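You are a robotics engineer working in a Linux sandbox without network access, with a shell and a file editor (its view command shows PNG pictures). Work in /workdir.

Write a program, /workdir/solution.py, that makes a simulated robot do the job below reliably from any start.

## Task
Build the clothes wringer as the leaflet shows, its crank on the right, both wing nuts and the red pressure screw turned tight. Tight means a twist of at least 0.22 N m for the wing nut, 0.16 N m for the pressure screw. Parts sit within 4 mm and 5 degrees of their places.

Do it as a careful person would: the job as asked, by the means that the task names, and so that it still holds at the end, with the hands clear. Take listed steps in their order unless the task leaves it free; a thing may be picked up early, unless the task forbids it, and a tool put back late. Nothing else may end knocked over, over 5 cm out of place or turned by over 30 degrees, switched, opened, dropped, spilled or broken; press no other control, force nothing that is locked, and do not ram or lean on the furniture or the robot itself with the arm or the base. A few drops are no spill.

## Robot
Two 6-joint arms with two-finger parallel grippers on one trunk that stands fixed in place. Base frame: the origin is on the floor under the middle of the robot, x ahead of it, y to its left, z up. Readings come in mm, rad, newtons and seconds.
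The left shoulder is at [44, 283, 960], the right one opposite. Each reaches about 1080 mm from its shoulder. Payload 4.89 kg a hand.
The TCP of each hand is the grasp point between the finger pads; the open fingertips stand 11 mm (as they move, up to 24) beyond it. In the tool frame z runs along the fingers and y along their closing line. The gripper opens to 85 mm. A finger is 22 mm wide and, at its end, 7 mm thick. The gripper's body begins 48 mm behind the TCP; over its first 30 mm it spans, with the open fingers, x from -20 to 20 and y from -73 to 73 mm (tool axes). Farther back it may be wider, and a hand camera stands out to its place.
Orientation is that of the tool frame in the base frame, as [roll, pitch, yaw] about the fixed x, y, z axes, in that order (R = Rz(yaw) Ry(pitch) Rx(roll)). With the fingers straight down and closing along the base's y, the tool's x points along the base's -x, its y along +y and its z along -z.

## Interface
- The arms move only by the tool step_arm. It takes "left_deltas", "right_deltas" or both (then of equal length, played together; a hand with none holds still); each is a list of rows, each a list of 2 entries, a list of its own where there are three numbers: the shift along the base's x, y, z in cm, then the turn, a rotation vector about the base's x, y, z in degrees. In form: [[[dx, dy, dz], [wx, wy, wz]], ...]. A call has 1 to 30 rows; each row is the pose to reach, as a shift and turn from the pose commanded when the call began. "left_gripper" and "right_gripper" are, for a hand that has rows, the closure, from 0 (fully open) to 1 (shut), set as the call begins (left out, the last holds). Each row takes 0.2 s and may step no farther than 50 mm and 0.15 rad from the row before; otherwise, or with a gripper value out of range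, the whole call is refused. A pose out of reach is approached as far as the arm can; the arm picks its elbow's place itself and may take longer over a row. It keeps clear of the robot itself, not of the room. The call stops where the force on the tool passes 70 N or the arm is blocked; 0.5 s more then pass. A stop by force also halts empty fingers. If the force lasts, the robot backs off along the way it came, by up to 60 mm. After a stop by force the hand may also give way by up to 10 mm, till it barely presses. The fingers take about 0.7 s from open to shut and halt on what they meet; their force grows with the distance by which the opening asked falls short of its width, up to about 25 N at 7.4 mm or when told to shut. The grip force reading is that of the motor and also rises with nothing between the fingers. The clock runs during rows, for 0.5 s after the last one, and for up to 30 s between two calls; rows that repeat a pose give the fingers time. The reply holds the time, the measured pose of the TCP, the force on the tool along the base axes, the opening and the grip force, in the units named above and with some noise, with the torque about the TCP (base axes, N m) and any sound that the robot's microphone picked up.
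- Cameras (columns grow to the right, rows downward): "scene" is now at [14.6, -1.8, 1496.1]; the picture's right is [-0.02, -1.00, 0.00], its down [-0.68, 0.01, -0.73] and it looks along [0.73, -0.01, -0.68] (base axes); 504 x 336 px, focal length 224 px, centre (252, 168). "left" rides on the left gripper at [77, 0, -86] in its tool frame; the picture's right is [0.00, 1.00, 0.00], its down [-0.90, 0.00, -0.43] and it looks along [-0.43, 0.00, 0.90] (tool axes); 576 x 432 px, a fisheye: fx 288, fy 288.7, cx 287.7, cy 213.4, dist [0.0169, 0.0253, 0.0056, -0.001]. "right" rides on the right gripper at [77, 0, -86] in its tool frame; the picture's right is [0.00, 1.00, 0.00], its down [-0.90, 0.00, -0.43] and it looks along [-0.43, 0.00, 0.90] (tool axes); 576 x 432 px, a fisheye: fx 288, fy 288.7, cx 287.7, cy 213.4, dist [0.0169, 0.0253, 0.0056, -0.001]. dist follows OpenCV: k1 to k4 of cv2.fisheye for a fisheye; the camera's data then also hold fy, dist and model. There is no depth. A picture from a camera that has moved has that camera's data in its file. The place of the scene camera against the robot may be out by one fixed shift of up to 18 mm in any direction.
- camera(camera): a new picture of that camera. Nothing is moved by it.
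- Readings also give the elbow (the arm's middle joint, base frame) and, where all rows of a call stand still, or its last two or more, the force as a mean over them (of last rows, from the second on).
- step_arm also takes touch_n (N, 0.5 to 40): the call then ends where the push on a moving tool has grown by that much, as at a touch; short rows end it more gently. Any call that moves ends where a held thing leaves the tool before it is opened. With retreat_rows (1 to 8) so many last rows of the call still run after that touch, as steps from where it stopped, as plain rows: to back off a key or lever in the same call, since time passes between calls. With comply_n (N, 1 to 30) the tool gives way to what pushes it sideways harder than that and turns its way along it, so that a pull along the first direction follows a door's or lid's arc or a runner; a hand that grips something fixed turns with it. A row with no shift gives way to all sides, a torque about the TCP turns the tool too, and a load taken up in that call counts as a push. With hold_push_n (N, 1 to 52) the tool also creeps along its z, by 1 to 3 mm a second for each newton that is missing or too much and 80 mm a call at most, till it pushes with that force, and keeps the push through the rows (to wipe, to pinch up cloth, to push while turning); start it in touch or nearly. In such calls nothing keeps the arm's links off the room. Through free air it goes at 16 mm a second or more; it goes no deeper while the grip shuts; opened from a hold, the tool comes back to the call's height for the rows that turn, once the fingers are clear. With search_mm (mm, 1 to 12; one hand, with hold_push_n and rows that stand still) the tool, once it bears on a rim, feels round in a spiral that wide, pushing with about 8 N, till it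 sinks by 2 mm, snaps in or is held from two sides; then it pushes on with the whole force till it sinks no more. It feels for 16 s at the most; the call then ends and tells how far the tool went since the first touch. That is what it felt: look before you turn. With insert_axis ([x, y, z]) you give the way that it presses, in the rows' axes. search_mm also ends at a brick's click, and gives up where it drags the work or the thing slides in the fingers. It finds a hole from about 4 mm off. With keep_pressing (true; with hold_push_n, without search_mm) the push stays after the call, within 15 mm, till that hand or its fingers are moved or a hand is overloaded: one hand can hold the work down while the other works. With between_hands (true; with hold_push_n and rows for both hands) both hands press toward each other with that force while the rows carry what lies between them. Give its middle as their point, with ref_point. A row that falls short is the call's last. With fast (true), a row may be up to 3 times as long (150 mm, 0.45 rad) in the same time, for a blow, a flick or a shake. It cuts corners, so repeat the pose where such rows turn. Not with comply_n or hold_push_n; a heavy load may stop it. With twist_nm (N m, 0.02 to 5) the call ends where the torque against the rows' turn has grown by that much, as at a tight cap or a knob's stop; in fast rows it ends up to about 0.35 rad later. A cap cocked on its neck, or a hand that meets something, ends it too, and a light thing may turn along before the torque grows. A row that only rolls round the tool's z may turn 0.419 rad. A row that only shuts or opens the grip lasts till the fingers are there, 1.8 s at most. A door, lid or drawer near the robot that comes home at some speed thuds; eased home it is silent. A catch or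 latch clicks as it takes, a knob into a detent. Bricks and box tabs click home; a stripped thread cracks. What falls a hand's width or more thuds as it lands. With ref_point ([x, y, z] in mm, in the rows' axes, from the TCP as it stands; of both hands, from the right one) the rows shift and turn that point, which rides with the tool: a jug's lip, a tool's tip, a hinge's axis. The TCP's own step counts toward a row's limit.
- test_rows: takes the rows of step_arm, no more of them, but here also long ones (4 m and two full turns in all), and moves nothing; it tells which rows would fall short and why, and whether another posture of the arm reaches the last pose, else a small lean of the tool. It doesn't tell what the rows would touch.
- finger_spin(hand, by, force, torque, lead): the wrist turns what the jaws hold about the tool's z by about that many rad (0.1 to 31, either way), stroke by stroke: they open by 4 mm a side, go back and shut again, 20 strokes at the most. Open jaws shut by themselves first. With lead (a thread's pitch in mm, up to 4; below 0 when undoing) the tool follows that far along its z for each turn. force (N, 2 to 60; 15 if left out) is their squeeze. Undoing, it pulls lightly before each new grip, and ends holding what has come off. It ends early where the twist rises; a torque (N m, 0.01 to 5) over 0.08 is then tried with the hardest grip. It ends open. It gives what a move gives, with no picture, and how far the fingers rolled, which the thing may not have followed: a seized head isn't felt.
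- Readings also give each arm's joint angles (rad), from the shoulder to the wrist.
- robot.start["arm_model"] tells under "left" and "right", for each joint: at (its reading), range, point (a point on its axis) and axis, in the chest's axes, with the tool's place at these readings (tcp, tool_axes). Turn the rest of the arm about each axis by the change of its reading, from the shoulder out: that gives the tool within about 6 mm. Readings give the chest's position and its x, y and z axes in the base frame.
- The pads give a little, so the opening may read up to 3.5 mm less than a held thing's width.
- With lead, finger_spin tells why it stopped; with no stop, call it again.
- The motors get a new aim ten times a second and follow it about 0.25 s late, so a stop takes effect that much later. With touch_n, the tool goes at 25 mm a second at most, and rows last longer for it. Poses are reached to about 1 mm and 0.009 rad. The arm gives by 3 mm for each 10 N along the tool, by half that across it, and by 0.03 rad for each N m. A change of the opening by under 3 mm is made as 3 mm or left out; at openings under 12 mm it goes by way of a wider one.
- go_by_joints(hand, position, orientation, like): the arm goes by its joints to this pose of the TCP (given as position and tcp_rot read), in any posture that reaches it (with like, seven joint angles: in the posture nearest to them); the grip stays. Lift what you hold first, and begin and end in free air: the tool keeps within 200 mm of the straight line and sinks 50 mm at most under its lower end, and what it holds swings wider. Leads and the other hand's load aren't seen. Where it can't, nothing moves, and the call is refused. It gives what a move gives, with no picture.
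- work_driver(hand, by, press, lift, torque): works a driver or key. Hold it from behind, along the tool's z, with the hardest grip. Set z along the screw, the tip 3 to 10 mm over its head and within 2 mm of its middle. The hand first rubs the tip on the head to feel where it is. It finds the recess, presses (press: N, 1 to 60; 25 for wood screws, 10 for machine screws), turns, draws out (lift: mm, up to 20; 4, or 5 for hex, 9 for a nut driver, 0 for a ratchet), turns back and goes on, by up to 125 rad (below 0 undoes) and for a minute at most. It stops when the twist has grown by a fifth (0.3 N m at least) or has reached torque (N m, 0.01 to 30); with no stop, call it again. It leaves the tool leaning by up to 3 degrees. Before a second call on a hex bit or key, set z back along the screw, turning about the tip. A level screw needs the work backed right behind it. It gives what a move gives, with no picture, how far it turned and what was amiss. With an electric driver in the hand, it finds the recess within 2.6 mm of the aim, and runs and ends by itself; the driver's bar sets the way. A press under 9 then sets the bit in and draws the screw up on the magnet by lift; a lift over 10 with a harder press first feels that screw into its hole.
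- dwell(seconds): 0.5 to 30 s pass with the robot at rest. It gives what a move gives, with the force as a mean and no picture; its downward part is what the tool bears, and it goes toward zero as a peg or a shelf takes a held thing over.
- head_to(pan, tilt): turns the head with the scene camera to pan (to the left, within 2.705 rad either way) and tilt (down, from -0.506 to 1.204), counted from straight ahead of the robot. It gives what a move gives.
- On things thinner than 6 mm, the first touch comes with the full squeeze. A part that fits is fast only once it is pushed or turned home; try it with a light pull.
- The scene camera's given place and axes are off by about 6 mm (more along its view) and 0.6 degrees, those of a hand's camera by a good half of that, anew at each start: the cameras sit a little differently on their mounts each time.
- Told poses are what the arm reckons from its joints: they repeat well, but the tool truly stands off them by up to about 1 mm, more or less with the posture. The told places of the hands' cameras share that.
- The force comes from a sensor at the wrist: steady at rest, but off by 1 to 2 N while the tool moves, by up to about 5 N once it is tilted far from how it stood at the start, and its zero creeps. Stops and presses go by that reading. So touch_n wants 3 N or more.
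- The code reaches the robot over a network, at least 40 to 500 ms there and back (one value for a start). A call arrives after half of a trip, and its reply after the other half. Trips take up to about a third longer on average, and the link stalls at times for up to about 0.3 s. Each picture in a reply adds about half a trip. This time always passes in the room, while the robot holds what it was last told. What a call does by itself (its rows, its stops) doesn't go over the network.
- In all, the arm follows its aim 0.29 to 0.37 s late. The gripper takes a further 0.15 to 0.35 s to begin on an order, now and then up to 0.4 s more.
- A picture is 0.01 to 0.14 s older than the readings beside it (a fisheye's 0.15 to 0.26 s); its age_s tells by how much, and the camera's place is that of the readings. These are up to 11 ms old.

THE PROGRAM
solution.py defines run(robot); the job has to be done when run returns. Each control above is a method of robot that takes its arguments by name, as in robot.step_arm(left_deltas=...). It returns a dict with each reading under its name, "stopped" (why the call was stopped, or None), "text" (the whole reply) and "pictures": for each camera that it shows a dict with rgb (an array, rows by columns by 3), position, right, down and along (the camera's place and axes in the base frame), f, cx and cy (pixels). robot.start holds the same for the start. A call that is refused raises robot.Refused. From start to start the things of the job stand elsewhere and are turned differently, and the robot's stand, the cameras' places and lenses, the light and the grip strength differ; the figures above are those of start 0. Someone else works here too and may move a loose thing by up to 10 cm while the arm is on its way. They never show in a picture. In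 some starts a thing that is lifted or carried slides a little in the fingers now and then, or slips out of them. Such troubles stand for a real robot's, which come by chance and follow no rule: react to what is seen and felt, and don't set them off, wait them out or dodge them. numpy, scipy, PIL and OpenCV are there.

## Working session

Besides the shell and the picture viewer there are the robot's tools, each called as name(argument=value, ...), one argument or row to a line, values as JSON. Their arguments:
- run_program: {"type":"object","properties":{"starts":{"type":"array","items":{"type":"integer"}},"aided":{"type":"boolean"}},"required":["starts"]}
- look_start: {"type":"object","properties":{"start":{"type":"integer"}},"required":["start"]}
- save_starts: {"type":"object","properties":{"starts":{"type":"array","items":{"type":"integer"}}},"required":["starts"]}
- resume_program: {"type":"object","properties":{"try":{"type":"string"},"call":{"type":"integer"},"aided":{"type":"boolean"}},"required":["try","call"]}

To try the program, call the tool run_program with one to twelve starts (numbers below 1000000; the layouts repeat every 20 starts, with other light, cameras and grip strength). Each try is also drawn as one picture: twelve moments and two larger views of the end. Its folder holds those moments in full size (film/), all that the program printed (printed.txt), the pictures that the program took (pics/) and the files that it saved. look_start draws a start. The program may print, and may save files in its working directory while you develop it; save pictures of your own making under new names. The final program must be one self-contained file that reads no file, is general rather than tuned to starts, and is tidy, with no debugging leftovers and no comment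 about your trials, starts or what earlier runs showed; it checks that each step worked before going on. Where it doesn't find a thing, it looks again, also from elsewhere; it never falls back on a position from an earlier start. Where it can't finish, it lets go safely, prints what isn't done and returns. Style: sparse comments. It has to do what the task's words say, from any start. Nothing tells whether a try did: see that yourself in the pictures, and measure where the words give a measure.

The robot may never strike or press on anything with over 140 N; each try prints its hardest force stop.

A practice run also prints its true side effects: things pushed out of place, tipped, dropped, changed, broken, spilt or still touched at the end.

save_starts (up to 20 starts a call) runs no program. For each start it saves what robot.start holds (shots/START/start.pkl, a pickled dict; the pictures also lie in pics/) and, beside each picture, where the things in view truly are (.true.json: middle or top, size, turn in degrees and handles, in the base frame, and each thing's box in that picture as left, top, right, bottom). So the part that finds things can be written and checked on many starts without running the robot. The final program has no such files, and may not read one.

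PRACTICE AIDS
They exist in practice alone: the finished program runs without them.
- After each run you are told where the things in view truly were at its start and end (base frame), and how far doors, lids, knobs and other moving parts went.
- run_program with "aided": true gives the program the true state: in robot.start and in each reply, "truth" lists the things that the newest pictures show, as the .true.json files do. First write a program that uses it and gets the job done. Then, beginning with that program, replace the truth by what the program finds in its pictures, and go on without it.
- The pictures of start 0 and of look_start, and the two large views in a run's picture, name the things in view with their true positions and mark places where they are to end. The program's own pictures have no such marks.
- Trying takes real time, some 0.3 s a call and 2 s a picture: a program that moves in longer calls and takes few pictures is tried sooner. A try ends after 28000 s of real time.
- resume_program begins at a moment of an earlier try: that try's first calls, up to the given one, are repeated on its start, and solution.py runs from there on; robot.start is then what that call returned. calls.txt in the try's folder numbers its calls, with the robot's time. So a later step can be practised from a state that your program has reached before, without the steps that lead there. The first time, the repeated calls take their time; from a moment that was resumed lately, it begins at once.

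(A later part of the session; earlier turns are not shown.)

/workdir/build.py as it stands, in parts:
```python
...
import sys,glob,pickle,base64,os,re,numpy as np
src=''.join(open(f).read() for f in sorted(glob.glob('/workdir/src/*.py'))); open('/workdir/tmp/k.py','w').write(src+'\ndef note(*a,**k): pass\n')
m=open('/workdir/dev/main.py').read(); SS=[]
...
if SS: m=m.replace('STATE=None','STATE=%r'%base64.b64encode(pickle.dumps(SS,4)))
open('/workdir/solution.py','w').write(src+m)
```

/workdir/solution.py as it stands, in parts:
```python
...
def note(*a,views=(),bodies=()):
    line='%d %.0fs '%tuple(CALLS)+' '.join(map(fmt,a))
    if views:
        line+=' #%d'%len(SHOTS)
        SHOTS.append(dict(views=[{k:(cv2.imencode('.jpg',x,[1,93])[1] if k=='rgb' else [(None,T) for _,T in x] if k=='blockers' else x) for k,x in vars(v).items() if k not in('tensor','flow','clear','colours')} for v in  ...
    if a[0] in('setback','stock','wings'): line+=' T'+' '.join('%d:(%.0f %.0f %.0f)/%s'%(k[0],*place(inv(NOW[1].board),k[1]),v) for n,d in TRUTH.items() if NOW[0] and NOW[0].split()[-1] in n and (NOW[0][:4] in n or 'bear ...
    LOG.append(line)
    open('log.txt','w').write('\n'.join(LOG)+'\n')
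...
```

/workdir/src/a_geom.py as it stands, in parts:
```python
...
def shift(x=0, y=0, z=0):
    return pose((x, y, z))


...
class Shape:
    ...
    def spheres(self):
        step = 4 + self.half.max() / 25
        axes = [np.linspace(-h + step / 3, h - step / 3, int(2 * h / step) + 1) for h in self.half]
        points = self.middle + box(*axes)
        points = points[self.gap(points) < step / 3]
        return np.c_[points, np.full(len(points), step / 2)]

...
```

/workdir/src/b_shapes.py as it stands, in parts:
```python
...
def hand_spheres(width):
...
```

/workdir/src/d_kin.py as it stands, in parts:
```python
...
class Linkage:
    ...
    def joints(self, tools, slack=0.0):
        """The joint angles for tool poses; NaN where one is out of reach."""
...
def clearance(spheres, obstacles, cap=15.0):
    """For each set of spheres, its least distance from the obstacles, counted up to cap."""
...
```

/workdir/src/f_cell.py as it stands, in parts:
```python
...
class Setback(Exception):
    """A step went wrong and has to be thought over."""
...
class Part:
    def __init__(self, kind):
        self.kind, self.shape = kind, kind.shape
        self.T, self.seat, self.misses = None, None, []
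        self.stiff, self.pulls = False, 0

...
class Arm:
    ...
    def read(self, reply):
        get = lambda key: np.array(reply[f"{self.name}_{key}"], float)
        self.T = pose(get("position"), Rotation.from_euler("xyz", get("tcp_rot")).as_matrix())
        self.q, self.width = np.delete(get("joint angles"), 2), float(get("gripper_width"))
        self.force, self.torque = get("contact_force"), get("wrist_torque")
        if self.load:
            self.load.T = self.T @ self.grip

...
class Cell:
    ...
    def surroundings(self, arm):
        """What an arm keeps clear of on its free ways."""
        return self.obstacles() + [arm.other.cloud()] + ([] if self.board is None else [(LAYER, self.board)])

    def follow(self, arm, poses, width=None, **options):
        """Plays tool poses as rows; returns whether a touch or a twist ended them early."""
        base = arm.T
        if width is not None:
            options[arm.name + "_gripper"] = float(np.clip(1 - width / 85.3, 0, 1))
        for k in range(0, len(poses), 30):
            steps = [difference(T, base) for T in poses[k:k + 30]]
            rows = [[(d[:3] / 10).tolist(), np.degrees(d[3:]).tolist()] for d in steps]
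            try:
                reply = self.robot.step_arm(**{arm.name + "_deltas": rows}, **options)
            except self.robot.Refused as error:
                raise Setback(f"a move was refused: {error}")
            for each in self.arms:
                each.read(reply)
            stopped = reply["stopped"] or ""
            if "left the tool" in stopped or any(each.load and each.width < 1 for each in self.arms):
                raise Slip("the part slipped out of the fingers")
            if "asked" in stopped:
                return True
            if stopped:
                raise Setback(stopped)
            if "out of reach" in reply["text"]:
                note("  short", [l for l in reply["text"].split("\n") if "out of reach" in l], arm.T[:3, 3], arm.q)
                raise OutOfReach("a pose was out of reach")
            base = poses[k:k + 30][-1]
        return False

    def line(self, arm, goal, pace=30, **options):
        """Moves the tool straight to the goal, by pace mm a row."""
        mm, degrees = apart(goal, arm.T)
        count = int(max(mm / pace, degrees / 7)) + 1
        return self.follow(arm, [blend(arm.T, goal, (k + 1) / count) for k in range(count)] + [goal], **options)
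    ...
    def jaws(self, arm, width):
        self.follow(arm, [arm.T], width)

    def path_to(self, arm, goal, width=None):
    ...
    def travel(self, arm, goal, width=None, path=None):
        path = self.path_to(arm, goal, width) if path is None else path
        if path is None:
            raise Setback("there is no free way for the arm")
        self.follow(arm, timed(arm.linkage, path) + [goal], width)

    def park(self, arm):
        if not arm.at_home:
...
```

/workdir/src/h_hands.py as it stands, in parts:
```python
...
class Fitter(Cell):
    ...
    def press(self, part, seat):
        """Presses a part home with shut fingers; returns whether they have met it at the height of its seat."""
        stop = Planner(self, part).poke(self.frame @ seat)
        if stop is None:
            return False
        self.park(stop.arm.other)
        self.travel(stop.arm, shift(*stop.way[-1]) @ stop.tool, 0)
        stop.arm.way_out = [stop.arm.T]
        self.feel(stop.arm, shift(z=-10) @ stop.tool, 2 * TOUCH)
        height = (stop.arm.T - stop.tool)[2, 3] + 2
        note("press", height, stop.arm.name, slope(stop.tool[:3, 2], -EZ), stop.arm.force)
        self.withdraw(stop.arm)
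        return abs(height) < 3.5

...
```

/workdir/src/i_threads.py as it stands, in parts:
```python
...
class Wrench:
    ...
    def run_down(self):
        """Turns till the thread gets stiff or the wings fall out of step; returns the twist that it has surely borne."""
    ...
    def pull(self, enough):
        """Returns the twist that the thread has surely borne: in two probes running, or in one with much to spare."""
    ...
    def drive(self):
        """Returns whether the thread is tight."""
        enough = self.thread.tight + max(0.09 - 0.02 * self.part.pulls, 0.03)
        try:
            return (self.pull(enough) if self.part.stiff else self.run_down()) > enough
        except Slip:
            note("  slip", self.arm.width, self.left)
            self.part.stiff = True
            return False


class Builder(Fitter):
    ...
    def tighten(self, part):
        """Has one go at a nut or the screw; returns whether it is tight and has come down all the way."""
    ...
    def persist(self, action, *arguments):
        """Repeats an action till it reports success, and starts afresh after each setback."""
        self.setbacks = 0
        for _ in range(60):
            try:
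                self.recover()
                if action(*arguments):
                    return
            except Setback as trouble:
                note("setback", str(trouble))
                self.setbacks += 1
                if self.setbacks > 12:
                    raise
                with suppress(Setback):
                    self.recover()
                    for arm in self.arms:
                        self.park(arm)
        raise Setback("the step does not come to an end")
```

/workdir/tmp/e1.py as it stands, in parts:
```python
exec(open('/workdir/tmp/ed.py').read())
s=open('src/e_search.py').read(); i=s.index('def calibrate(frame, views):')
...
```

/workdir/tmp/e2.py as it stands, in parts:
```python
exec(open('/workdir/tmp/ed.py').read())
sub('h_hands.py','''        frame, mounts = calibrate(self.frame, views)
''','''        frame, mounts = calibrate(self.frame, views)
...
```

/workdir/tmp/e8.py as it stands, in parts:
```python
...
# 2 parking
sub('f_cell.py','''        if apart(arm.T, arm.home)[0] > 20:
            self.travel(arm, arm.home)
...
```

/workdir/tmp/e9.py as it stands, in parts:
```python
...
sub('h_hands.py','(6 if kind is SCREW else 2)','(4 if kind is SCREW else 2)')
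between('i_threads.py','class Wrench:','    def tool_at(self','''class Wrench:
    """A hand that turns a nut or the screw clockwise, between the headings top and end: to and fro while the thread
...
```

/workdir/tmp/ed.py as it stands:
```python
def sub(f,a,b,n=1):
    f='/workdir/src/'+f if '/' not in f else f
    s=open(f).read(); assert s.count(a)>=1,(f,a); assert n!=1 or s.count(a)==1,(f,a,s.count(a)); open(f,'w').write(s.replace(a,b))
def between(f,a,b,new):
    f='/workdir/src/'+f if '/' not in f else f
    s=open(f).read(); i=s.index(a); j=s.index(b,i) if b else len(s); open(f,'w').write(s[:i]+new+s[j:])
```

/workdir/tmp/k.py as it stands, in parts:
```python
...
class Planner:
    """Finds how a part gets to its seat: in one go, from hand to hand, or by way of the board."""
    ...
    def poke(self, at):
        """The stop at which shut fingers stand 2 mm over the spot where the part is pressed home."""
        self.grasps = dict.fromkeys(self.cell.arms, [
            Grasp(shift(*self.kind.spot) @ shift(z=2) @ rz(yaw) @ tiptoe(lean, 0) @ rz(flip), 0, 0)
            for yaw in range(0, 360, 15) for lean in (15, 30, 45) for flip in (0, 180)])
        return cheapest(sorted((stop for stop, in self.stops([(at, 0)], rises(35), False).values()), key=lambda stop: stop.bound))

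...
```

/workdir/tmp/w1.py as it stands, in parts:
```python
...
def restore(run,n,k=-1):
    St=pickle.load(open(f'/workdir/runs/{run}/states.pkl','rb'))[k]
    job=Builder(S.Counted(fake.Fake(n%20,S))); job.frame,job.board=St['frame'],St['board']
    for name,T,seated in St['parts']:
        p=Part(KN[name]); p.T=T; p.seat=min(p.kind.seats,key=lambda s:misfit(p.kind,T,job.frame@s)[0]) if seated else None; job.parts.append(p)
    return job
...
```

```bash
cd /workdir; grep -h -i "sound\|heard" runs/02[345]_start*/log.txt | cut -c1-220 | sed 's/^[0-9]* [0-9]*s *//' | sort | uniq -c | sort -rn | head -5; for s in 65 67 70 79; do echo "== $s"; awk '/=== step 12/{f=1} f' runs/026_start$s/log.txt | grep -v "reply\|loads\|crank\| leg " | cut -c1-175; done; grep -h "press" runs/026_start*/log.txt | grep -v "pressure"
```

```text
== 65
1511 2757s === step 12 feed board
1515 2765s close feed board 1.38 (0.7 0.4) (-85.2 -372.2 5.7) 0.59
1515 2765s plan feed board hand (3.4 right 0.6)
1517 2770s pregrasp 0.63 228.47 (0.0 0.1 -1.1 3.4 -0.5 -0.2) #78
1523 2780s grip 45.90 45.40 (0.2 -0.2 0.4)
1525 2782s measure 0.46 150.78 (0.4 -0.3 0.4 -1.2 -0.6 -0.0) (0.2 0.3 0.9) #79
1526 2783s plan feed board hand (0.7 right 0.6)
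1530 2792s measure 0.56 360.95 (0.1 -0.5 2.4 -0.2 0.3 0.2) (0.2 0.2 0.4) #80
1536 2802s grip 24.00 23 (3.2 0.1 5.1)
1540 2805s measure 0.51 358.95 (-0.6 -0.5 -2.4 1.0 -0.2 -0.2) (0.7 0.9 0.3) #81
1542 2810s plan feed board seat (0.1 left 62.5)
1546 2816s measure 0.66 303.16 (-2.2 -0.2 -0.4 0.3 -0.1 0.1) (0.5 0.8 0.2) 0.57 281.85 (0.4 -0.1 0.4 0.0 -0.0 0.0) #82
1546 2816s frame 0.56 1055.98 (3.3 0.5 -0.6 0.1 -0.0 -0.0)
1552 2834s frame anew 0.57 (0.5 0.3 0.5 0.0 0.0 0.3)
1557 2850s measure 0.66 260.33 (-0.8 -0.5 -0.3 0.4 -0.0 0.0) (0.5 0.8 0.3) 0.57 294.20 (-0.0 -0.3 -0.1 0.0 -0.0 -0.2) #83
1563 2860s measure 0.62 660.19 (0.3 0.6 -0.3 -0.4 -0.2 0.1) (0.4 0.4 0.2) 0.56 295.21 (-0.3 -0.7 0.4 -0.0 -0.0 -0.3) #84
1569 2869s descend 17.83
1574 2874s measure 0.59 661.19 (0.6 -0.5 -0.0 -0.0 -0.2 -0.0) (0.4 0.5 0.2) 0.55 283.85 (-0.3 -0.1 0.5 0.0 -0.0 -0.2) #85
1580 2884s descend 17.23
1583 2885s measure 0.62 378.83 (0.3 0.3 -0.3 0.2 0.6 -0.1) (0.5 0.9 0.2) 0.56 227.45 (0.2 -0.2 0.4 0.0 -0.0 -0.2) #86
1590 2894s descend 19.67
1593 2895s measure 0.62 380.82 (0.2 -0.0 -0.2 0.0 -0.0 -0.1) (0.5 0.9 0.3) 0.56 211.80 (0.3 -0.2 0.4 0.0 -0.0 -0.2) #87
1600 2907s descend 1.63
1605 2912s confirm 0.60 507.52 (6.9 2.9) (-5.8 -3.7 2.5 -0.2 2.9 -0.4) #88
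1606 2918s setback there is no free way for the arm T1606:(-46 -0 106)/-92.0 1606:(-60 -1 15)/-91.0
1611 2929s close feed board 1.00 (7.3 3.5) (-46.7 0.2 95.8) 0.59
1613 2937s close feed board 1.06 (7.0 2.0) (-47.1 0.2 95.6) 0.99
1615 2947s close feed board 1.11 (7.1 1.9) (-47.2 0.2 95.5) 1.06
== 67
1697 3539s === step 12 feed board
1701 3546s close feed board 1.53 (7.5 9.0) (-91.3 -349.1 5.5) 0.37
1701 3546s plan feed board hand (3.0 right 0.4)
1703 3554s pregrasp 0.70 268.96 (-0.6 -0.8 -0.8 1.9 -0.3 -0.1) #96
1709 3565s grip 45.90 45.40 (0.1 0.5 -1.2)
1711 3566s measure 0.55 169.31 (0.4 0.3 1.4 -1.3 0.6 0.0) (0.2 0.3 0.6) #97
1712 3568s plan feed board hand (1.7 right 0.9)
1713 3570s setback the part slipped out of the fingers T1713:(-91 -290 13)/-12.0 1713:(-61 0 15)/-91.0
1714 3571s lost feed board (-102.3 -221.3 90.4)
1728 3602s stock top bar (1.4) ((-92.5 -291.0 2.3)) T1728:(-91 -290 13)/-12.0 1726:(-61 0 15)/-91.0
1732 3614s close feed board 1.29 (0.6 0.2) (-92.3 -291.2 2.8) 8.90
1732 3614s plan feed board hand (3.8 left 17.5)
1735 3625s pregrasp 0.62 286.39 (0.8 -0.1 -0.2 2.6 -0.1 -0.1) #98
1741 3635s grip 11.90 10.50 (0.6 -1.3 -0.2)
1743 3637s measure 0.50 172.87 (0.0 -0.0 -0.1 0.1 0.3 -0.6) (0.2 0.3 0.9) #99
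1744 3638s plan feed board hand (1.6 left 17.6)
1748 3647s measure 0.54 381.88 (-0.1 -0.5 0.2 -0.2 -0.5 0.6) (0.2 0.2 0.4) #100
1754 3657s grip 24.10 23 (0.5 -1.6 -1.2)
1758 3661s measure 0.50 363.13 (0.4 -0.6 -0.2 -0.3 0.6 0.6) (0.7 0.9 0.3) #101
1760 3666s plan feed board seat (0.1 right 62.9)
1764 3673s measure 0.46 449.78 (1.1 -0.6 -1.0 1.6 0.7 -0.4) (0.4 0.5 0.2) 0.49 248.95 (-1.5 -0.2 0.4 0.0 -0.0 -0.1) #102
1764 3673s frame 0.55 867.06 (0.4 -0.3 1.2 -0.0 0.1 -0.1)
1770 3685s measure 0.51 711.70 (-1.2 0.1 1.4 -0.6 -0.8 -0.1) (0.4 0.5 0.2) 0.49 139.95 (-0.4 -0.4 1.0 0.0 0.0 0.0) #103
1777 3698s descend 1.47
1782 3703s confirm 0.56 516.71 (3.5 2.3) (-0.8 -1.2 3.2 -0.1 2.3 0.1) #104
1783 3710s setback there is no free way for the arm T1783:(-47 -1 106)/-92.0 1783:(-61 0 15)/-91.0
1788 3725s close feed board 1.17 (1.7 2.3) (-47.5 -1.1 95.2) 0.12
== 70
1543 3450s === step 12 feed board
1548 3462s close feed board 1.47 (4.4 1.4) (-123.4 -403.7 0.0) 12.70
1548 3462s plan feed board hand (3.4 right 12.7)
1550 3470s pregrasp 0.64 241.02 (-0.3 -0.7 -0.2 -0.2 -0.1 0.1) #94
1556 3481s grip 46.10 45.40 (-0.7 0.0 1.7)
1558 3483s measure 0.58 166.32 (-0.5 -0.5 1.3 0.1 -0.9 -0.2) (0.2 0.3 0.6) #95
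1559 3484s plan feed board hand (1.6 right 12.7)
1560 3488s setback there is no free way for the arm T1560:(-159 -90 111)/-59.0 1560:(-60 -1 14)/-89.0
1563 3498s plan feed board hand (1.8 right 0.1)
1564 3502s setback there is no free way for the arm T1564:(-160 -89 111)/-59.0 1564:(-60 -1 14)/-89.0
1567 3512s plan feed board hand (2.2 right 0.3)
1571 3525s measure 0.60 413.65 (-0.5 -0.1 2.0 1.6 0.8 -0.0) (0.2 0.2 0.4) #96
1577 3536s grip 23.90 23 (1.4 0.1 3.5)
1581 3539s measure 0.59 407.36 (-0.5 0.6 -2.7 -0.7 0.4 0.6) (0.3 1.0 0.2) #97
1583 3546s plan feed board seat (0.2 left 62.3)
1587 3556s measure 0.57 482.62 (0.5 -0.0 0.2 0.0 -0.1 -0.2) (0.3 0.3 0.2) 0.57 249.71 (-1.3 -0.3 -0.1 -0.0 -0.0 0.1) #98
1587 3556s frame 0.58 884.78 (0.9 0.2 -0.1 -0.0 -0.1 0.1)
1593 3566s measure 0.55 738.74 (-0.8 -0.3 0.1 0.1 0.3 -0.2) (0.3 0.4 0.2) 0.57 256.32 (-1.0 -0.1 0.2 -0.0 -0.0 -0.1) #99
1600 3579s descend 2.27
1605 3584s measure 0.60 741.73 (0.0 0.0 0.5 0.0 0.4 -0.1) (0.3 0.3 0.2) 0.57 260.28 (-0.9 0.1 0.1 -0.0 -0.0 -0.1) #100
1612 3598s descend 1.88
1617 3602s confirm 0.56 582.48 (0.6 1.0) (0.3 -0.2 -0.4 0.2 0.9 0.3) #101
1622 3623s press 1.67 left 30.25 (-0.2 0.5 0.7)
== 79
1710 3430s === step 12 feed board
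1715 3442s close feed board 1.27 (2.5 2.4) (-4.8 -335.9 5.8) 3.43
1715 3442s plan feed board hand (2.6 right 3.4)
1717 3446s pregrasp 0.60 212.53 (-0.1 -0.1 -2.3 -2.9 0.8 0.6) #90
1723 3456s grip 45.90 45.40 (-1.2 -0.8 0.1)
1725 3457s measure 0.57 138.82 (0.6 0.1 2.2 -0.7 -0.8 -0.0) (0.2 0.3 0.9) #91
1726 3459s plan feed board hand (0.8 right 3.3)
1730 3470s measure 0.59 344.78 (-1.9 -0.1 -1.2 3.2 0.7 0.3) (0.3 0.2 0.6) #92
1736 3480s grip 24.00 23 (-1.9 -0.1 0.1)
1740 3484s measure 0.57 339.03 (-0.9 0.1 -2.5 -0.1 -0.2 0.3) (0.5 0.9 0.3) #93
1742 3491s plan feed board seat (0.0 left 59.4)
1746 3497s measure 0.54 373.05 (0.2 0.4 1.0 -0.2 0.1 -0.2) (0.5 0.6 0.3) 0.57 286.40 (-0.8 0.9 -0.1 -0.0 -0.0 0.1) #94
1746 3497s frame 0.55 864.67 (-0.5 0.6 -0.1 -0.0 0.0 0.1)
1752 3507s measure 0.52 677.92 (-0.5 -0.1 0.0 0.0 -0.1 -0.1) (0.4 0.5 0.2) 0.52 238.79 (-0.7 0.7 1.0 -0.0 0.0 0.1) #95
1759 3519s descend 2.16
1764 3524s measure 0.52 679.79 (-0.4 0.0 0.1 0.2 -0.1 -0.0) (0.4 0.5 0.2) 0.52 242.74 (-0.5 0.9 0.7 -0.0 -0.0 0.1) #96
1771 3535s descend 16.46
1774 3536s measure 0.53 389.17 (0.5 -0.5 0.2 1.1 0.5 -0.2) (0.5 0.6 0.3) 0.51 214.71 (-0.4 0.9 0.9 -0.1 0.0 0.1) #97
1785 3554s descend 1.36
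1790 3558s confirm 0.36 558.87 (6.9 3.3) (-4.4 -2.4 4.2 0.5 -3.2 0.5) #98
1794 3571s press 3.02 left 30.05 (-1.8 0.9 0.1)
1799 3585s   short (right hand out of reach, approached as far as the arm can: row 11 (row 11: the arm would meet the robot's body; short by 7.0 mm and 0.087 rad)) (799.5 61.3
1801 3589s close feed board 1.12 (6.3 2.2) (-45.2 0.2 94.8) 1.17
1557 3139s press 1.46 left 30.06 (-0.6 -0.5 1.1)
1850 3852s press 0.99 left 30.49 (0.6 -1.0 3.2)
1256 2740s press 1.58 left 30.03 (0.3 1.1 2.1)
1597 3798s press 1.31 left 29.96 (0.7 0.2 3.2)
1301 3046s press 2.03 left 30.23 (2.1 1.5 1.9)
1527 3536s press 2.45 left 30.12 (0.5 1.2 2.4)
1622 3623s press 1.67 left 30.25 (-0.2 0.5 0.7)
1597 3447s press 1.91 left 30.04 (0.2 1.8 2.0)
1432 3522s press 1.62 left 30.07 (-0.1 2.4 0.5)
1794 3571s press 3.02 left 30.05 (-1.8 0.9 0.1)
```

```bash
cd /workdir; cat src/d_kin.py
```

```text
# ---------------------------------------------------------------- kinematics, collisions and paths

UPPER_ARM, FOREARM, WRIST_SIDE, WRIST_LINK, HAND = 425.0, 392.0, 134.0, 100.0, 242.0
JOINT_LOW = np.array([-1.5, -1.2, 0.25, -1.0, 0.3, -2.95])
JOINT_HIGH = np.array([1.5, 1.85, 2.7, 4.6, 2.84, 2.95])
LEVERS = np.array([900, 900, 600, 350, 300, 150])
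DOWN = np.diag([-1.0, 1, -1, 1])
LENS = np.array([77.0, 0, -86])
SIGHT = unit([-0.43, 0, 0.9])
RANDOM = np.random.default_rng(0)

# Spheres over the links: weights of (root, elbow, wrist, bend, head, link axis, sideways axis), and the radius.
LINK_SPHERES = np.array(
    [(0, 0, 0, 1, 0, k, 0, 48) for k in (-20, 10, 40, 70)]
    + [(0, 0, 1, 0, 0, 0, k, 50) for k in (-100, -70, -40, -10, 20)]
    + [(0, -0.05, 1.05, 0, 0, 0, k, 52) for k in (-30, 0)]
    + [(0, k, 1 - k, 0, 0, 0, 0, 50 + 16 * k) for k in np.linspace(0.1, 1, 10)]
    + [(k, 1 - k, 0, 0, 0, 0, -138, 68) for k in np.linspace(0, 0.75, 6)])


def dot(a, b):
    return (a * b).sum(-1)


class Linkage:
    """One arm in its elbow-up posture; side is 1 on the left and -1 on the right."""

    def __init__(self, side, root):
        self.side, self.root = side, root

    def chain(self, qs):
        """The tool poses and link spheres for rows of joint angles."""
        s, q = self.side, np.reshape(qs, (-1, 6)).T[..., None]
        out, across = np.cos(q[0]) * EX - s * np.sin(q[0]) * EY, s * np.sin(q[0]) * EX + np.cos(q[0]) * EY
        way = lambda angle: np.sin(angle) * out + np.cos(angle) * EZ
        elbow = self.root + UPPER_ARM * way(q[1])
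        wrist = elbow + FOREARM * way(q[1] + q[2])
        link = way(q[1] + q[2] - q[3] + np.pi / 2)
        z = np.sin(q[4]) * np.cross(across, link) - s * np.cos(q[4]) * across
        x = -np.cos(q[5]) * link + s * np.sin(q[5]) * np.cross(z, link)
        bend = wrist - s * WRIST_SIDE * across
        head = bend + WRIST_LINK * link
        tools = np.tile(np.eye(4), (len(z), 1, 1))
        tools[:, :3] = np.stack([x, np.cross(z, x), z, head + HAND * z], 2)
        centres = LINK_SPHERES[:, :7] @ np.stack([self.root + 0 * z, elbow, wrist, bend, head, link, s * across], 1)
        return tools, np.dstack([centres, np.tile(LINK_SPHERES[:, 7], (len(z), 1))])

    def spheres(self, qs, hand):
        tools, links = self.chain(qs)
        return np.concatenate([carried(tools, hand), links], 1)

    def joints(self, tools, slack=0.0):
        """The joint angles for tool poses; NaN where one is out of reach."""
        s, tools = self.side, np.asarray(tools)
        x, z = tools[..., :3, 0], tools[..., :3, 2]
        head = tools[..., :3, 3] - HAND * z - self.root
        radius2 = head[..., 0] ** 2 + head[..., 1] ** 2 - WRIST_SIDE ** 2
        azimuth = np.arctan2(head[..., 1], head[..., 0]) + s * np.arctan2(WRIST_SIDE, np.sqrt(np.abs(radius2)))
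        out = np.stack([np.cos(azimuth), np.sin(azimuth), 0 * azimuth], -1)
        across = out[..., [1, 0, 2]] * (-1, 1, 0)
        link = unit(np.cross(z, across) + 1e-9)
        r, h = dot(head - WRIST_LINK * link, out), head[..., 2] - WRIST_LINK * link[..., 2]
        cosine = np.clip((r * r + h * h - UPPER_ARM ** 2 - FOREARM ** 2) / (2 * UPPER_ARM * FOREARM), -1, 1)
        elbow = np.arccos(cosine)
        shoulder = np.arctan2(r, h) - np.arctan2(FOREARM * np.sin(elbow), UPPER_ARM + FOREARM * cosine)
        pitch = shoulder + elbow + np.pi / 2 - np.arctan2(dot(link, out), link[..., 2])
        q = np.stack([-s * azimuth, shoulder, elbow, (pitch + 1.3) % (2 * np.pi) - 1.3,
                      np.arccos(np.clip(-s * dot(z, across), -1, 1)),
                      np.arctan2(s * dot(x, np.cross(z, link)), -dot(x, link))], -1)
        fine = np.all((q > JOINT_LOW - slack) & (q < JOINT_HIGH + slack), -1) & (radius2 > 1e4)
        return np.where(fine[..., None], q, np.nan)

    def along(self, tools, slack=0.0):
        """The joint angles for a run of nearby poses, or None unless the arm passes through all of them."""
        qs = self.joints(tools, slack)
        return None if np.isnan(qs).any() or np.abs(np.diff(qs, axis=0)).max(initial=0) > 1 else qs


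def strain(q):
    """A cost for postures near the stretched elbow, the straight wrist or the end of the last joint."""
    excess = [3 * (0.55 - q[..., 2]), 3 * (abs(q[..., 4] - np.pi / 2) - 1), 2 * (abs(q[..., 5]) - 2.6)]
    return np.maximum(excess, 0).sum(0)


def carried(poses, spheres):
    poses = np.reshape(poses, (-1, 4, 4))
    centres = spheres[:, :3] @ poses[:, :3, :3].transpose(0, 2, 1) + poses[:, None, :3, 3]
    return np.dstack([centres, np.tile(spheres[:, 3], (len(poses), 1))])


class Cloud:
    """Spheres as an obstacle."""

    def __init__(self, spheres):
        self.centres, self.radii = spheres[:, :3], spheres[:, 3:]
        low, high = (self.centres - self.radii).min(0), (self.centres + self.radii).max(0)
        self.middle, self.half = (low + high) / 2, (high - low) / 2

    def gap(self, points):
        return (cdist(self.centres, points) - self.radii).min(0)


def clearance(spheres, obstacles, cap=15.0):
    """For each set of spheres, its least distance from the obstacles, counted up to cap."""
    flat = spheres.reshape(-1, 4)
    least = np.full(len(flat), float(cap))
    for shape, T in obstacles:
        points = (flat[:, :3] - T[:3, 3]) @ T[:3, :3]
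        beyond = np.abs(points - shape.middle) - shape.half
        near = np.flatnonzero(np.maximum(np.maximum(beyond[:, 0], beyond[:, 1]), beyond[:, 2]) - flat[:, 3] < least)
        for k in range(0, len(near), 4000):
            some = near[k:k + 4000]
            least[some] = np.minimum(least[some], shape.gap(points[some]) - flat[some, 3])
    return least.reshape(spheres.shape[:2]).min(1, initial=cap)


def find_path(linkage, start, goal, hand, obstacles, margin=14):
    """A smooth curve of joint angles that keeps clear of the obstacles, or None."""
    rise, draw_in = np.array([0, -1, 0, -1, 0, 0]), np.array([0, -0.55, 1, 0.45, 0, 0])
    detours = [(k * rise, k * rise) for k in (0, 0.12, 0.25, 0.4)]
    for size in np.linspace(0.3, 1.1, 90):
        detours.append([size * (RANDOM.uniform(0, 0.8) * rise + RANDOM.uniform(-0.1, 1.3) * draw_in
                                + RANDOM.normal(0, (0.2, 0, 0, 0.4, 0.4, 0.5))) for _ in range(2)])
    ends = clearance(linkage.spheres([start, goal], hand), obstacles, margin) - 1.5
    for first, second in detours if ends[1] > -5 else ():
        knots = np.array([start, 0.85 * start + 0.15 * goal + first, 0.15 * start + 0.85 * goal + second, goal])
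        span = np.abs(np.diff(knots, axis=0) * LEVERS).sum()
        u = np.linspace(0, 1, int(span / 15) + 8)[:, None]
        qs = np.hstack([(1 - u) ** 3, 3 * u * (1 - u) ** 2, 3 * u * u * (1 - u), u ** 3]) @ knots
        low, high = np.min([JOINT_LOW, start, goal], 0) - 1e-6, np.max([JOINT_HIGH, start, goal], 0) + 1e-6
        if np.any((qs < low) | (qs > high)):
            continue
        away = [np.linalg.norm((qs - q) * LEVERS, axis=1) for q in (start, goal)]
        needed = np.minimum(margin, np.minimum(*(end + 0.08 * d for end, d in zip(ends, away))))
        if all(np.all(clearance(linkage.spheres(qs[k::6], hand), obstacles, margin) >= needed[k::6])
               for k in (0, 3, 1, 4, 2, 5)):
            return qs
    return None


def timed(linkage, qs):
    """The tool poses, one for each row, that play a curve of joint angles with a soft start and stop."""
    tools = linkage.chain(qs)[0]
    turns = np.linalg.norm(rotvec(tools[1:, :3, :3] @ tools[:-1, :3, :3].transpose(0, 2, 1)), axis=1)
    rows = np.max([np.linalg.norm(np.diff(tools[:, :3, 3], axis=0), axis=1) / 44, turns / 0.135,
                   np.abs(np.diff(qs, axis=0)).max(1) / 0.17], 0)
    clock = np.r_[0, np.cumsum(rows + 1e-9)]
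    count = int(clock[-1]) + 3
    pace = np.minimum(np.minimum(np.arange(count) + 1, count - np.arange(count)) * 0.4, 1)
    moments = np.cumsum(pace) / pace.sum() * clock[-1]
    if np.diff(np.r_[0, moments]).max() > 1:
        moments = np.linspace(0, clock[-1], count + 1)[1:]
    return list(linkage.chain(np.column_stack([np.interp(moments, clock, q) for q in qs.T]))[0])
```

```bash
cd /workdir; export OMP_NUM_THREADS=1 OPENBLAS_NUM_THREADS=1; grep -rIl -i "thud" runs | head; grep -rIh -i "thud" runs | cut -c1-250 | head -6; cat tmp/w1.py | head -30; sed -n '/=== step 1 /,/=== step 2/p' runs/026_start61/log.txt | grep -v " leg " | head -8 | cut -c1-170
```

```text
runs/007_start2/printed.txt
runs/007_start15/printed.txt
runs/006_start15/printed.txt
runs/013_start9/log.txt
  >> None ['heard: thud']
  >> None ['heard: thud']
  >> stopped in row 8 (right hand): the held thing left the tool; the commanded pose is now the measured one ['heard: thud', 'stopped in row 8 (right hand): the held thing left the tool; the commanded pose is now the measured one']
84 182s   reply step_arm stopped in row 7 (left hand): the held thing left the tool; the commanded pose is now the measured one (heard: thud)
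import sys,glob,json,pickle; sys.path[:0]=['/workdir/dev','/workdir/tmp','/workdir']
import numpy as np, fake, solution as S
from solution import *
CAM=pose(LENS,np.c_[[0,1,0],unit([-0.9,0,-0.43]),unit([-0.43,0,0.9])])
KN={x.name:x for x in LEAFLET}
def restore(run,n,k=-1):
    St=pickle.load(open(f'/workdir/runs/{run}/states.pkl','rb'))[k]
    job=Builder(S.Counted(fake.Fake(n%20,S))); job.frame,job.board=St['frame'],St['board']
    for name,T,seated in St['parts']:
        p=Part(KN[name]); p.T=T; p.seat=min(p.kind.seats,key=lambda s:misfit(p.kind,T,job.frame@s)[0]) if seated else None; job.parts.append(p)
    return job
def last_tool(run,name,upto=1e9):
    f=[f for f in sorted(glob.glob(f'/workdir/runs/{run}/pics/*_{name}.json')) if int(f.split('/')[-1].split('_')[0])<=upto][-1]; p=json.load(open(f))
    return pose(p['position'],np.c_[p['right'],p['down'],p['along']])@inv(CAM)
if __name__=='__main__':
  for n,w in ((45,64),(46,50),(57,50)):
    run=f'023_start{n}'; job=restore(run,n)
    for a in job.arms:
        a.T=last_tool(run,a.name); a.q=a.linkage.joints(a.T,0.3); a.width=85 if a.name=='left' else w
    for a in job.arms:
        sp=a.linkage.spheres(a.q,a.hand())
        print(n,a.name,np.round(place(inv(job.frame),a.T[:3,3])),np.round(a.q,2),[round(float(clearance(sp,[o],30)[0]),1) for o in job.surroundings(a)], job.path_to(a,a.home) is not None)
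62 155s === step 1 wooden bearing
67 169s close wooden bearing 0.99 (1.1 1.9) (-119.8 139.2 -1.2) 0.69
67 169s plan wooden bearing seat (3.4 left 29.4)
69 175s pregrasp 0.53 170.19 (0.0 0.8 -0.7 0.2 0.0 0.2) #5
75 186s grip 0.00 25.20 (0.7 -0.3 -0.4)
76 188s setback the fingers missed the part T76:(-181 127 10)/10.0 76:(-100 14 10)/168.0
82 202s close wooden bearing 0.34 (21.0 99.4) (-122.7 140.1 19.5) 83.09
95 243s stock wooden bearing (1.0 1.0) ((-180.3 127.3 -2.8) (-99.4 14.4 -2.6)) T95:(-181 127 10)/10.0 95:(-100 14 10)/168.0
```

```bash
cd /workdir; export OMP_NUM_THREADS=1 OPENBLAS_NUM_THREADS=1; cat > tmp/z4.py <<'E'
import sys; sys.path[:0]=['/workdir/tmp']
from w1 import *
for n in (65,67,60):
    job=restore(f'026_start{n}',n); part=job.parts[-1]; seat=part.seat; part.seat=None
    stop=Planner(job,part).poke(job.frame@seat); a=stop.arm; goal=shift(*stop.way[-1])@stop.tool
    for x in job.arms: x.T=x.home; x.q=x.linkage.joints(x.home)
    print(n,a.name,[(w,round(float(clearance(a.linkage.spheres(a.linkage.joints(goal),hand_spheres(w)),job.surroundings(a),30)[0]),1)) for w in (0,39,85)])
    for w in (0,39,85): a.width=w; print('  width',w,job.path_to(a,goal,0) is not None)
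E
python3 tmp/z4.py
```

```text
65 right [(0, 7.5), (39, -1.1), (85, -5.2)]
  width 0 True
  width 39 True
  width 85 False
67 left [(0, 7.1), (39, -1.4), (85, -5.5)]
  width 0 True
  width 39 True
  width 85 False
60 left [(0, 16.2), (39, 16.1), (85, 16.1)]
  width 0 True
  width 39 True
  width 85 True
```

```bash
cd /workdir; export OMP_NUM_THREADS=1 OPENBLAS_NUM_THREADS=1; cat > tmp/e3.py <<'E'
exec(open('/workdir/tmp/ed.py').read())
sub('f_cell.py','''        path = self.path_to(arm, goal, width) if path is None else path
        if path is None:
''','''        path = self.path_to(arm, goal, width) if path is None else path
        if path is None and width is not None and width < arm.width:
            self.jaws(arm, width)
            path = self.path_to(arm, goal)
        if path is None:
''')
sub('h_hands.py','return abs(height) < 3.5','return -3 < height < 4.5')
E
python3 tmp/e3.py; cat src/a_geom.py; sed -n 1,86p src/b_shapes.py; python3 -c "import pyflakes" ; python3 -c "import pycodestyle"; python3 --version
```

```text
import copy
import itertools
from collections import namedtuple
from contextlib import suppress
from functools import cached_property, lru_cache, reduce

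import cv2
import numpy as np
from scipy.spatial import ConvexHull
from scipy.spatial.distance import cdist
from scipy.spatial.transform import Rotation

# ---------------------------------------------------------------- geometry (mm, 4x4 poses)

EX, EY, EZ = np.eye(3)


def unit(v):
    v = np.asarray(v, float)
    return v / np.linalg.norm(v, axis=-1, keepdims=True)


def pose(p=(0, 0, 0), R=np.eye(3)):
    T = np.eye(4)
    T[:3, :3], T[:3, 3] = R, p
    return T


def shift(x=0, y=0, z=0):
    return pose((x, y, z))


def rotation(vector):
    return Rotation.from_rotvec(vector).as_matrix()


def rotvec(R):
    return Rotation.from_matrix(R[..., :3, :3]).as_rotvec()


def turn(axis, degrees):
    return pose(R=rotation(unit(axis) * np.radians(degrees)))


def rx(degrees):
    return turn(EX, degrees)


def ry(degrees):
    return turn(EY, degrees)


def rz(degrees):
    return turn(EZ, degrees)


def inv(T):
    return pose(-T[:3, :3].T @ T[:3, 3], T[:3, :3].T)


def place(T, points):
    return np.asarray(points, float) @ T[:3, :3].T + T[:3, 3]


def nudged(T, d):
    """T shifted by d[:3] and turned about its own origin by d[3:], in the outer axes."""
    return pose(T[:3, 3] + d[:3], rotation(d[3:]) @ T[:3, :3])


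def difference(A, B):
    return np.r_[A[:3, 3] - B[:3, 3], rotvec(A[:3, :3] @ B[:3, :3].T)]


def apart(A, B):
    d = difference(A, B)
    return np.linalg.norm(d[:3]), np.degrees(np.linalg.norm(d[3:]))


def blend(A, B, share):
    return nudged(A, share * difference(B, A))


def heading(T):
    return np.degrees(np.arctan2(T[1, 0], T[0, 0]))


def slope(a, b=EZ):
    return np.degrees(np.arccos(np.clip(unit(a) @ unit(b), -1, 1)))


def box(x, y, z):
    return np.array([(a, b, c) for a in x for b in y for c in z], float)


def prism(outline, axis, ends):
    return np.array([np.insert(np.array(p, float), axis, e) for p in outline for e in ends])


def rod(axis, profile, at=(0, 0), sides=20):
    """A convex turned body; profile holds (place along the axis, radius)."""
    a = np.arange(sides) * 2 * np.pi / sides
    ring = np.c_[np.cos(a), np.sin(a)]
    return np.vstack([np.insert(at + r * ring, axis, s, axis=1) for s, r in profile])


def mirrored(axis, *solids):
    sign = np.where(np.arange(3) == axis, -1, 1)
    return [s * k for s in solids for k in (1, sign)]


class Shape:
    """A union of convex solids, with points along its edges; rims are circles drawn on its faces."""

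    def __init__(self, solids, step, rims=()):
        self.corners = np.vstack(solids)
        self.low, self.high = np.array([s.min(0) for s in solids]), np.array([s.max(0) for s in solids])
        self.middle = (self.low.min(0) + self.high.max(0)) / 2
        self.half = (self.high.max(0) - self.low.min(0)) / 2
        planes, edges = [], []
        for solid in solids:
            hull = ConvexHull(solid)
            planes.append(np.unique(hull.equations.round(5), axis=0))
            for i, (corners, neighbours) in enumerate(zip(hull.simplices, hull.neighbors)):
                for k, j in enumerate(neighbours):
                    n, m = hull.equations[[i, j], :3]
                    if i < j and n @ m < 0.9995:
                        a, b = solid[np.delete(corners, k)]
                        count = max(1, round(np.linalg.norm(b - a) / step))
                        share = np.linalg.norm(b - a) / step / count
                        edges += [np.r_[a + (b - a) * (s + 0.5) / count, unit(b - a), n, m, share]
                                  for s in range(count)]
        self.planes = np.vstack(planes)
        self.first = np.cumsum([0] + [len(p) for p in planes[:-1]])
        edges = np.array(edges)
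        p, n, m = edges[:, :3], edges[:, 6:9], edges[:, 9:12]
        square = lambda a, b: unit(a - b * (a * b).sum(1, keepdims=True))
        seam = ((self.distance(p + 0.3 * square(m, n) - 0.05 * n) < 0)
                & (self.distance(p + 0.3 * square(m, n) + 0.05 * n) > 0))
        seam |= ((self.distance(p + 0.3 * square(n, m) - 0.05 * m) < 0)
                 & (self.distance(p + 0.3 * square(n, m) + 0.05 * m) > 0))
        edges = [edges[~seam & (self.distance(p) > -0.02)]]
        for x, y, z, radius, up in rims:
            count = max(10, round(2 * np.pi * radius / min(step, 2)))
            for a in np.arange(count) * 2 * np.pi / count:
                out = np.array([np.cos(a), np.sin(a), 0])
                edges.append(np.r_[(x, y, z) + radius * out, np.cross(EZ, out), up * EZ, up * EZ, 1][None])
        edges = np.vstack(edges)
        self.points, self.tangents, self.left, self.right = (edges[:, k:k + 3] for k in (0, 3, 6, 9))
        self.shares = edges[:, 12]
        bend = (self.left * self.right).sum(1)
        self.sharp = (bend < 0.8) | (bend > 0.9999)

    def distance(self, points):
        """A lower bound of the distance to the shape, below zero inside it."""
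        d = points @ self.planes[:, :3].T + self.planes[:, 3]
        return np.maximum.reduceat(d, self.first, axis=1).min(1)

    def gap(self, points):
        """As distance, but exact at the corners of boxes."""
        d = np.maximum.reduceat(points @ self.planes[:, :3].T + self.planes[:, 3], self.first, axis=1)
        beyond = np.maximum(np.maximum(self.low - points[:, None], points[:, None] - self.high), 0)
        return np.where(d > 0, np.maximum(d, np.sqrt((beyond * beyond).sum(2))), d).min(1)

    @cached_property
    def spheres(self):
        step = 4 + self.half.max() / 25
        axes = [np.linspace(-h + step / 3, h - step / 3, int(2 * h / step) + 1) for h in self.half]
        points = self.middle + box(*axes)
        points = points[self.gap(points) < step / 3]
        return np.c_[points, np.full(len(points), step / 2)]

    def blocks(self, eye, points, through=False):
        """Whether the shape lies on the line from the eye to each point (or on its extension)."""
        if len(points) > 2000:
            return np.concatenate([self.blocks(eye, some, through) for some in np.array_split(points, len(points) // 1000)])
        start = self.planes[:, :3] @ eye + self.planes[:, 3] + 0.05
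        rate = (points - eye) @ self.planes[:, :3].T
        rate[np.abs(rate) < 1e-9] = 1e-9
        t = -start / rate
        enter = np.maximum.reduceat(np.where(rate < 0, t, 0), self.first, axis=1)
        leave = np.minimum.reduceat(np.where(rate > 0, t, 1e3 if through else 1), self.first, axis=1)
        return (enter < leave).any(1)

    def seen_edges(self, eye):
        sight = eye - self.points
        a, b = (sight * self.left).sum(1) > 0, (sight * self.right).sum(1) > 0
        index = np.flatnonzero((a != b) | (a & self.sharp))
        return index[~self.blocks(eye, self.points[index])]


# ---------------------------------------------------------------- the wringer, its parts and the hand
# Frame axes: origin under the middle of the base, x away from the robot, y to the left.
# Long parts lie along their own x; a bearing's x is its axle, a nut's or screw's x runs through its wings.

POST_Y, POST_TOP, STUD_X, STUD_TOP, PEG_X, PEG_TOP, SLOT_FLOOR = 110, 178, 14, 212, -42, 112, 70
BOARD_THICKNESS, BOARD_FRONT = 9, -225
CRANK_ARM = box((131, 139), (-9, 9), (-70, 9))


def frame_shape():
    faces = (POST_Y - 8, POST_Y + 8)
    prong = prism([(8, SLOT_FLOOR), (19.3, SLOT_FLOOR), (19.3, POST_TOP), (10, POST_TOP), (8, 174)], 1, faces)
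    post = [prism([(-56, 20), (56, 20), (56, 25.5), (19.3, 50), (-19.3, 50), (-56, 25.5)], 1, faces),
            box((-19.3, 19.3), faces, (50, SLOT_FLOOR)), *mirrored(0, prong),
            prism([(-19.3, 64), (-19.3, 94), (-66.5, 94), (-66.5, 88)], 1, faces),
            rod(2, [(94, 4), (PEG_TOP - 2, 4), (PEG_TOP, 2.5)], (PEG_X, POST_Y), 12)]
    studs = [rod(2, [(POST_TOP, 3), (STUD_TOP - 2, 3), (STUD_TOP, 2)], (-s * STUD_X, s * POST_Y), 12) for s in (1, -1)]
    ribs = mirrored(0, box((31, 37), (-68, 68), (20, 24)))
    return Shape([box((-66, 66), (-128, 128), (0, 20)), *mirrored(1, *post), *ribs, *studs], 4)


def bearing_shape(back, groove, chamfer, mouth, half_groove, half_mouth):
    horn = [(half_groove, groove), (12.85, groove), (12.85, mouth), (half_mouth, mouth), (half_groove, chamfer)]
    flange = [box((8.8, 12.6), (-12.85, 12.85), (back, groove)), *mirrored(1, prism(horn, 0, (8.8, 12.6)))]
    walls = mirrored(1, box((-8.8, 8.8), (half_groove, 6.9), (groove, mouth)))
    return Shape([box((-8.8, 8.8), (-6.9, 6.9), (back, groove)), *walls, *mirrored(0, *flange)], 1.5)


def roller_shape(crank):
    solids = [rod(0, [(-78.2, 17), (-76.2, 19), (76.2, 19), (78.2, 17)], sides=32),
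              rod(0, [(-94.5, 7.3), (94.5, 7.3)], sides=16),
              rod(0, [(-126, 4.2), (131 if crank else 126, 4.2)], sides=12)]
    if crank:
        solids += [CRANK_ARM, rod(0, [(139, 5.5), (171, 11), (181, 10), (185, 7)], (0, -62), 16)]
    return Shape(solids, 4)


def spring_shape():
    arch = [(0, 17.2), (24, 16.1), (48, 12.7), (100, 0), (120, 0)]
    leaves = [prism([a, b, (b[0], b[1] + t), (a[0], a[1] + t)], 1, (-6.7, 6.7))
              for a, b, t in zip(arch, arch[1:], (6, 6, 3, 3))]
    return Shape(mirrored(0, *leaves, box((120, 128), (-12, 12), (0, 3)))
                 + [box((-7.5, 7.5), (-7.4, 7.4), (16, 23.5))], 3)


def bar_shape():
    holes = [(s * POST_Y, s * STUD_X, z, 3.75, up) for s in (1, -1) for z, up in ((0, -1), (20, 1))]
    return Shape([box((-128, 128), (-24, 24), (0, 20))], 4, holes + [(0, 0, 20, 12, 1), (0, 0, 20, 5.5, 1)])


def feed_shape():
    holes = [(s * POST_Y, 4.3, z, 4.7, up) for s in (1, -1) for z, up in ((0, -1), (8.7, 1))]
    return Shape([box((-125.5, 125.5), (-23, 22.4), (0, 8.7)), box((-125.5, 125.5), (-23, -12.5), (8.7, 20.4))], 4, holes)


def pan_shape():
    arc = np.radians([0, 30, 60, 90])
    outline = [(a * (x - 6 + 6 * np.cos(t)), b * (y - 6 + 6 * np.sin(t)), z)
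               for x, y, z in ((98.7, 28.6, 15), (96, 26.5, 0)) for a in (1, -1) for b in (1, -1) for t in arc]
    return Shape([np.array(outline)], 4)


def nut_shape():
    wing = [(5.5, 2.1), (7.8, 2.1), (19.1, 10.9), (18.7, 15.8), (17.75, 19.8), (12.7, 21.1), (9.7, 18.5), (5.9, 8.55)]
    return Shape([rod(2, [(0, 7.5), (8.3, 7.5)], sides=16), *mirrored(0, prism(wing, 1, (-2, 2)))], 1.5,
                 [(0, 0, 0, 3.2, -1), (0, 0, 8.3, 3.2, 1)])


def screw_shape():
    ball = rod(0, [(3 * np.sin(a), 3 * np.cos(a)) for a in np.radians([-75, -45, -15, 15, 45, 75])], sides=12)
    handle = (box((-22.1, 22.1), (-3, 3), (42.5, 48.5))[:, None] + ball).reshape(-1, 3)
    return Shape([rod(2, [(0, 4.2), (1, 4.8), (35, 4.8)], sides=12), rod(2, [(35, 8.8), (52.4, 8.8)], sides=16),
                  handle[ConvexHull(handle).vertices]], 2)


def fixtures_shape():
    """The rests, cradles, block and pegs of the parts board."""
    rests = [box((x - 4, x + 4), (y - 21, y + 21), (0, 7)) for x in (-26, -155) for y in (195, -347)]
    cradles = [box((x + d - 5, x + d + 5), (y - 14, y + 14), (0, 26))
               for x, y in ((-86, 274), (-90, -205)) for d in (-86, 86)]
    pegs = [box((-182.3, -177.7), (y - 2.3, y + 2.3), (0, 8)) for y in (20, -40)]
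    return Shape([*rests, *cradles, *pegs, box((40, 60), (-252, -242), (0, 15)),
                  box((-195, -165), (-125, -95), (0, 40))], 4)

Python 3.13.15Traceback (most recent call last):
  File "<string>", line 1, in <module>
    import pyflakes
ModuleNotFoundError: No module named 'pyflakes'
Traceback (most recent call last):
  File "<string>", line 1, in <module>
    import pycodestyle
ModuleNotFoundError: No module named 'pycodestyle'
```

```bash
cd /workdir; export OMP_NUM_THREADS=1 OPENBLAS_NUM_THREADS=1; cat > tmp/e4.py <<'E'
exec(open('/workdir/tmp/ed.py').read())
sub('i_threads.py','''        """Returns whether the thread is tight."""
        enough = self.thread.tight + max(0.09 - 0.02 * self.part.pulls, 0.03)
        try:
            return (self.pull(enough) if self.part.stiff else self.run_down()) > enough
        except Slip:
            note("  slip", self.arm.width, self.left)
            self.part.stiff = True
            return False
''','''        """Returns whether the thread is tight."""
        enough = self.thread.tight + max(0.09 - 0.02 * self.part.pulls, 0.03)
        try:
            self.part.twist = self.pull(enough) if self.part.stiff else self.run_down()
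        except Slip:
            note("  slip", self.arm.width, self.left)
            self.part.stiff, self.part.twist = True, 0
        return self.part.twist > enough
''')
sub('f_cell.py','self.stiff, self.pulls = False, 0','self.stiff, self.pulls, self.twist = False, 0, 0')
sub('i_threads.py','''            return False
        return not kind.thread or self.tighten(part)
''','''            return False
        if kind.thread and not self.tighten(part):
            return False
        print(f"The {kind.name} is in place" + (f" and has borne a twist of {part.twist:.2f} N m or more." if kind.thread else "."))
        return True
''')
sub('i_threads.py','''            except Setback as trouble:
                note("setback", str(trouble))
                self.setbacks += 1
                if self.setbacks > 12:
                    raise
''','''            except (Setback, ValueError, LookupError) as trouble:
                note("setback", str(trouble) if isinstance(trouble, Setback) else traceback.format_exc()[-900:])
                self.setbacks += 1
                if self.setbacks > 12:
                    raise Setback(trouble)
                print(f"Trying again: {trouble}.")
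''')
E
python3 tmp/e4.py; cat > final.py <<'E'
# final.py -> solution.py without the development notes
import ast,glob,re
src=''.join(open(f).read() for f in sorted(glob.glob('/workdir/src/*.py'))); lines=src.split('\n'); drop=set()
for n in ast.walk(ast.parse(src)):
    if isinstance(n,ast.Expr):
        v=n.value.body if isinstance(n.value,ast.IfExp) else n.value
        if isinstance(v,ast.Call) and getattr(v.func,'id','')=='note': drop|=set(range(n.lineno-1,n.end_lineno))
out='\n'.join(l for k,l in enumerate(lines) if k not in drop); tree=ast.parse(out); assert 'note(' not in out
open('/workdir/solution.py','w').write(out)
words=re.findall(r'\w+',re.sub(r'""".*?"""|#[^\n]*','',out,flags=re.S))
print('lines',out.count('\n'),'longest',max(map(len,out.split('\n'))),'over 130:',sum(len(l)>130 for l in out.split('\n')))
for f in ast.walk(tree):
    if isinstance(f,(ast.FunctionDef,ast.ClassDef)) and words.count(f.name)<2 and f.name!='run': print('unused def',f.name)
    if isinstance(f,ast.Attribute) and isinstance(f.ctx,ast.Store) and not any(isinstance(g,ast.Attribute) and g.attr==f.attr and isinstance(g.ctx,ast.Load) for g in ast.walk(tree)): print('unread attribute',f.attr,f.lineno)
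    if isinstance(f,ast.FunctionDef):
        names=[n for n in ast.walk(f) if isinstance(n,ast.Name)]; loaded={n.id for n in names if isinstance(n.ctx,ast.Load)}
        for x in {n.id for n in names if isinstance(n.ctx,ast.Store)}|{a.arg for a in f.args.args}:
            if x not in loaded and x not in('_','self'): print('unused',x,'in',f.name)
for n in tree.body:
    for x in [t.id for t in ast.walk(n) if isinstance(t,ast.Name) and isinstance(t.ctx,ast.Store)] if isinstance(n,ast.Assign) else [a.asname or a.name for a in n.names] if isinstance(n,(ast.Import,ast.ImportFrom)) else []:
        if words.count(x)<2: print('unused global',x)
E
python3 final.py
```

```text
lines 2249 longest 138 over 130: 12
unused spot in odd_attitudes
unused board in odd_attitudes
unused def on_level
unused at in confirm
unread attribute doubt 482
unread attribute doubt 533
```

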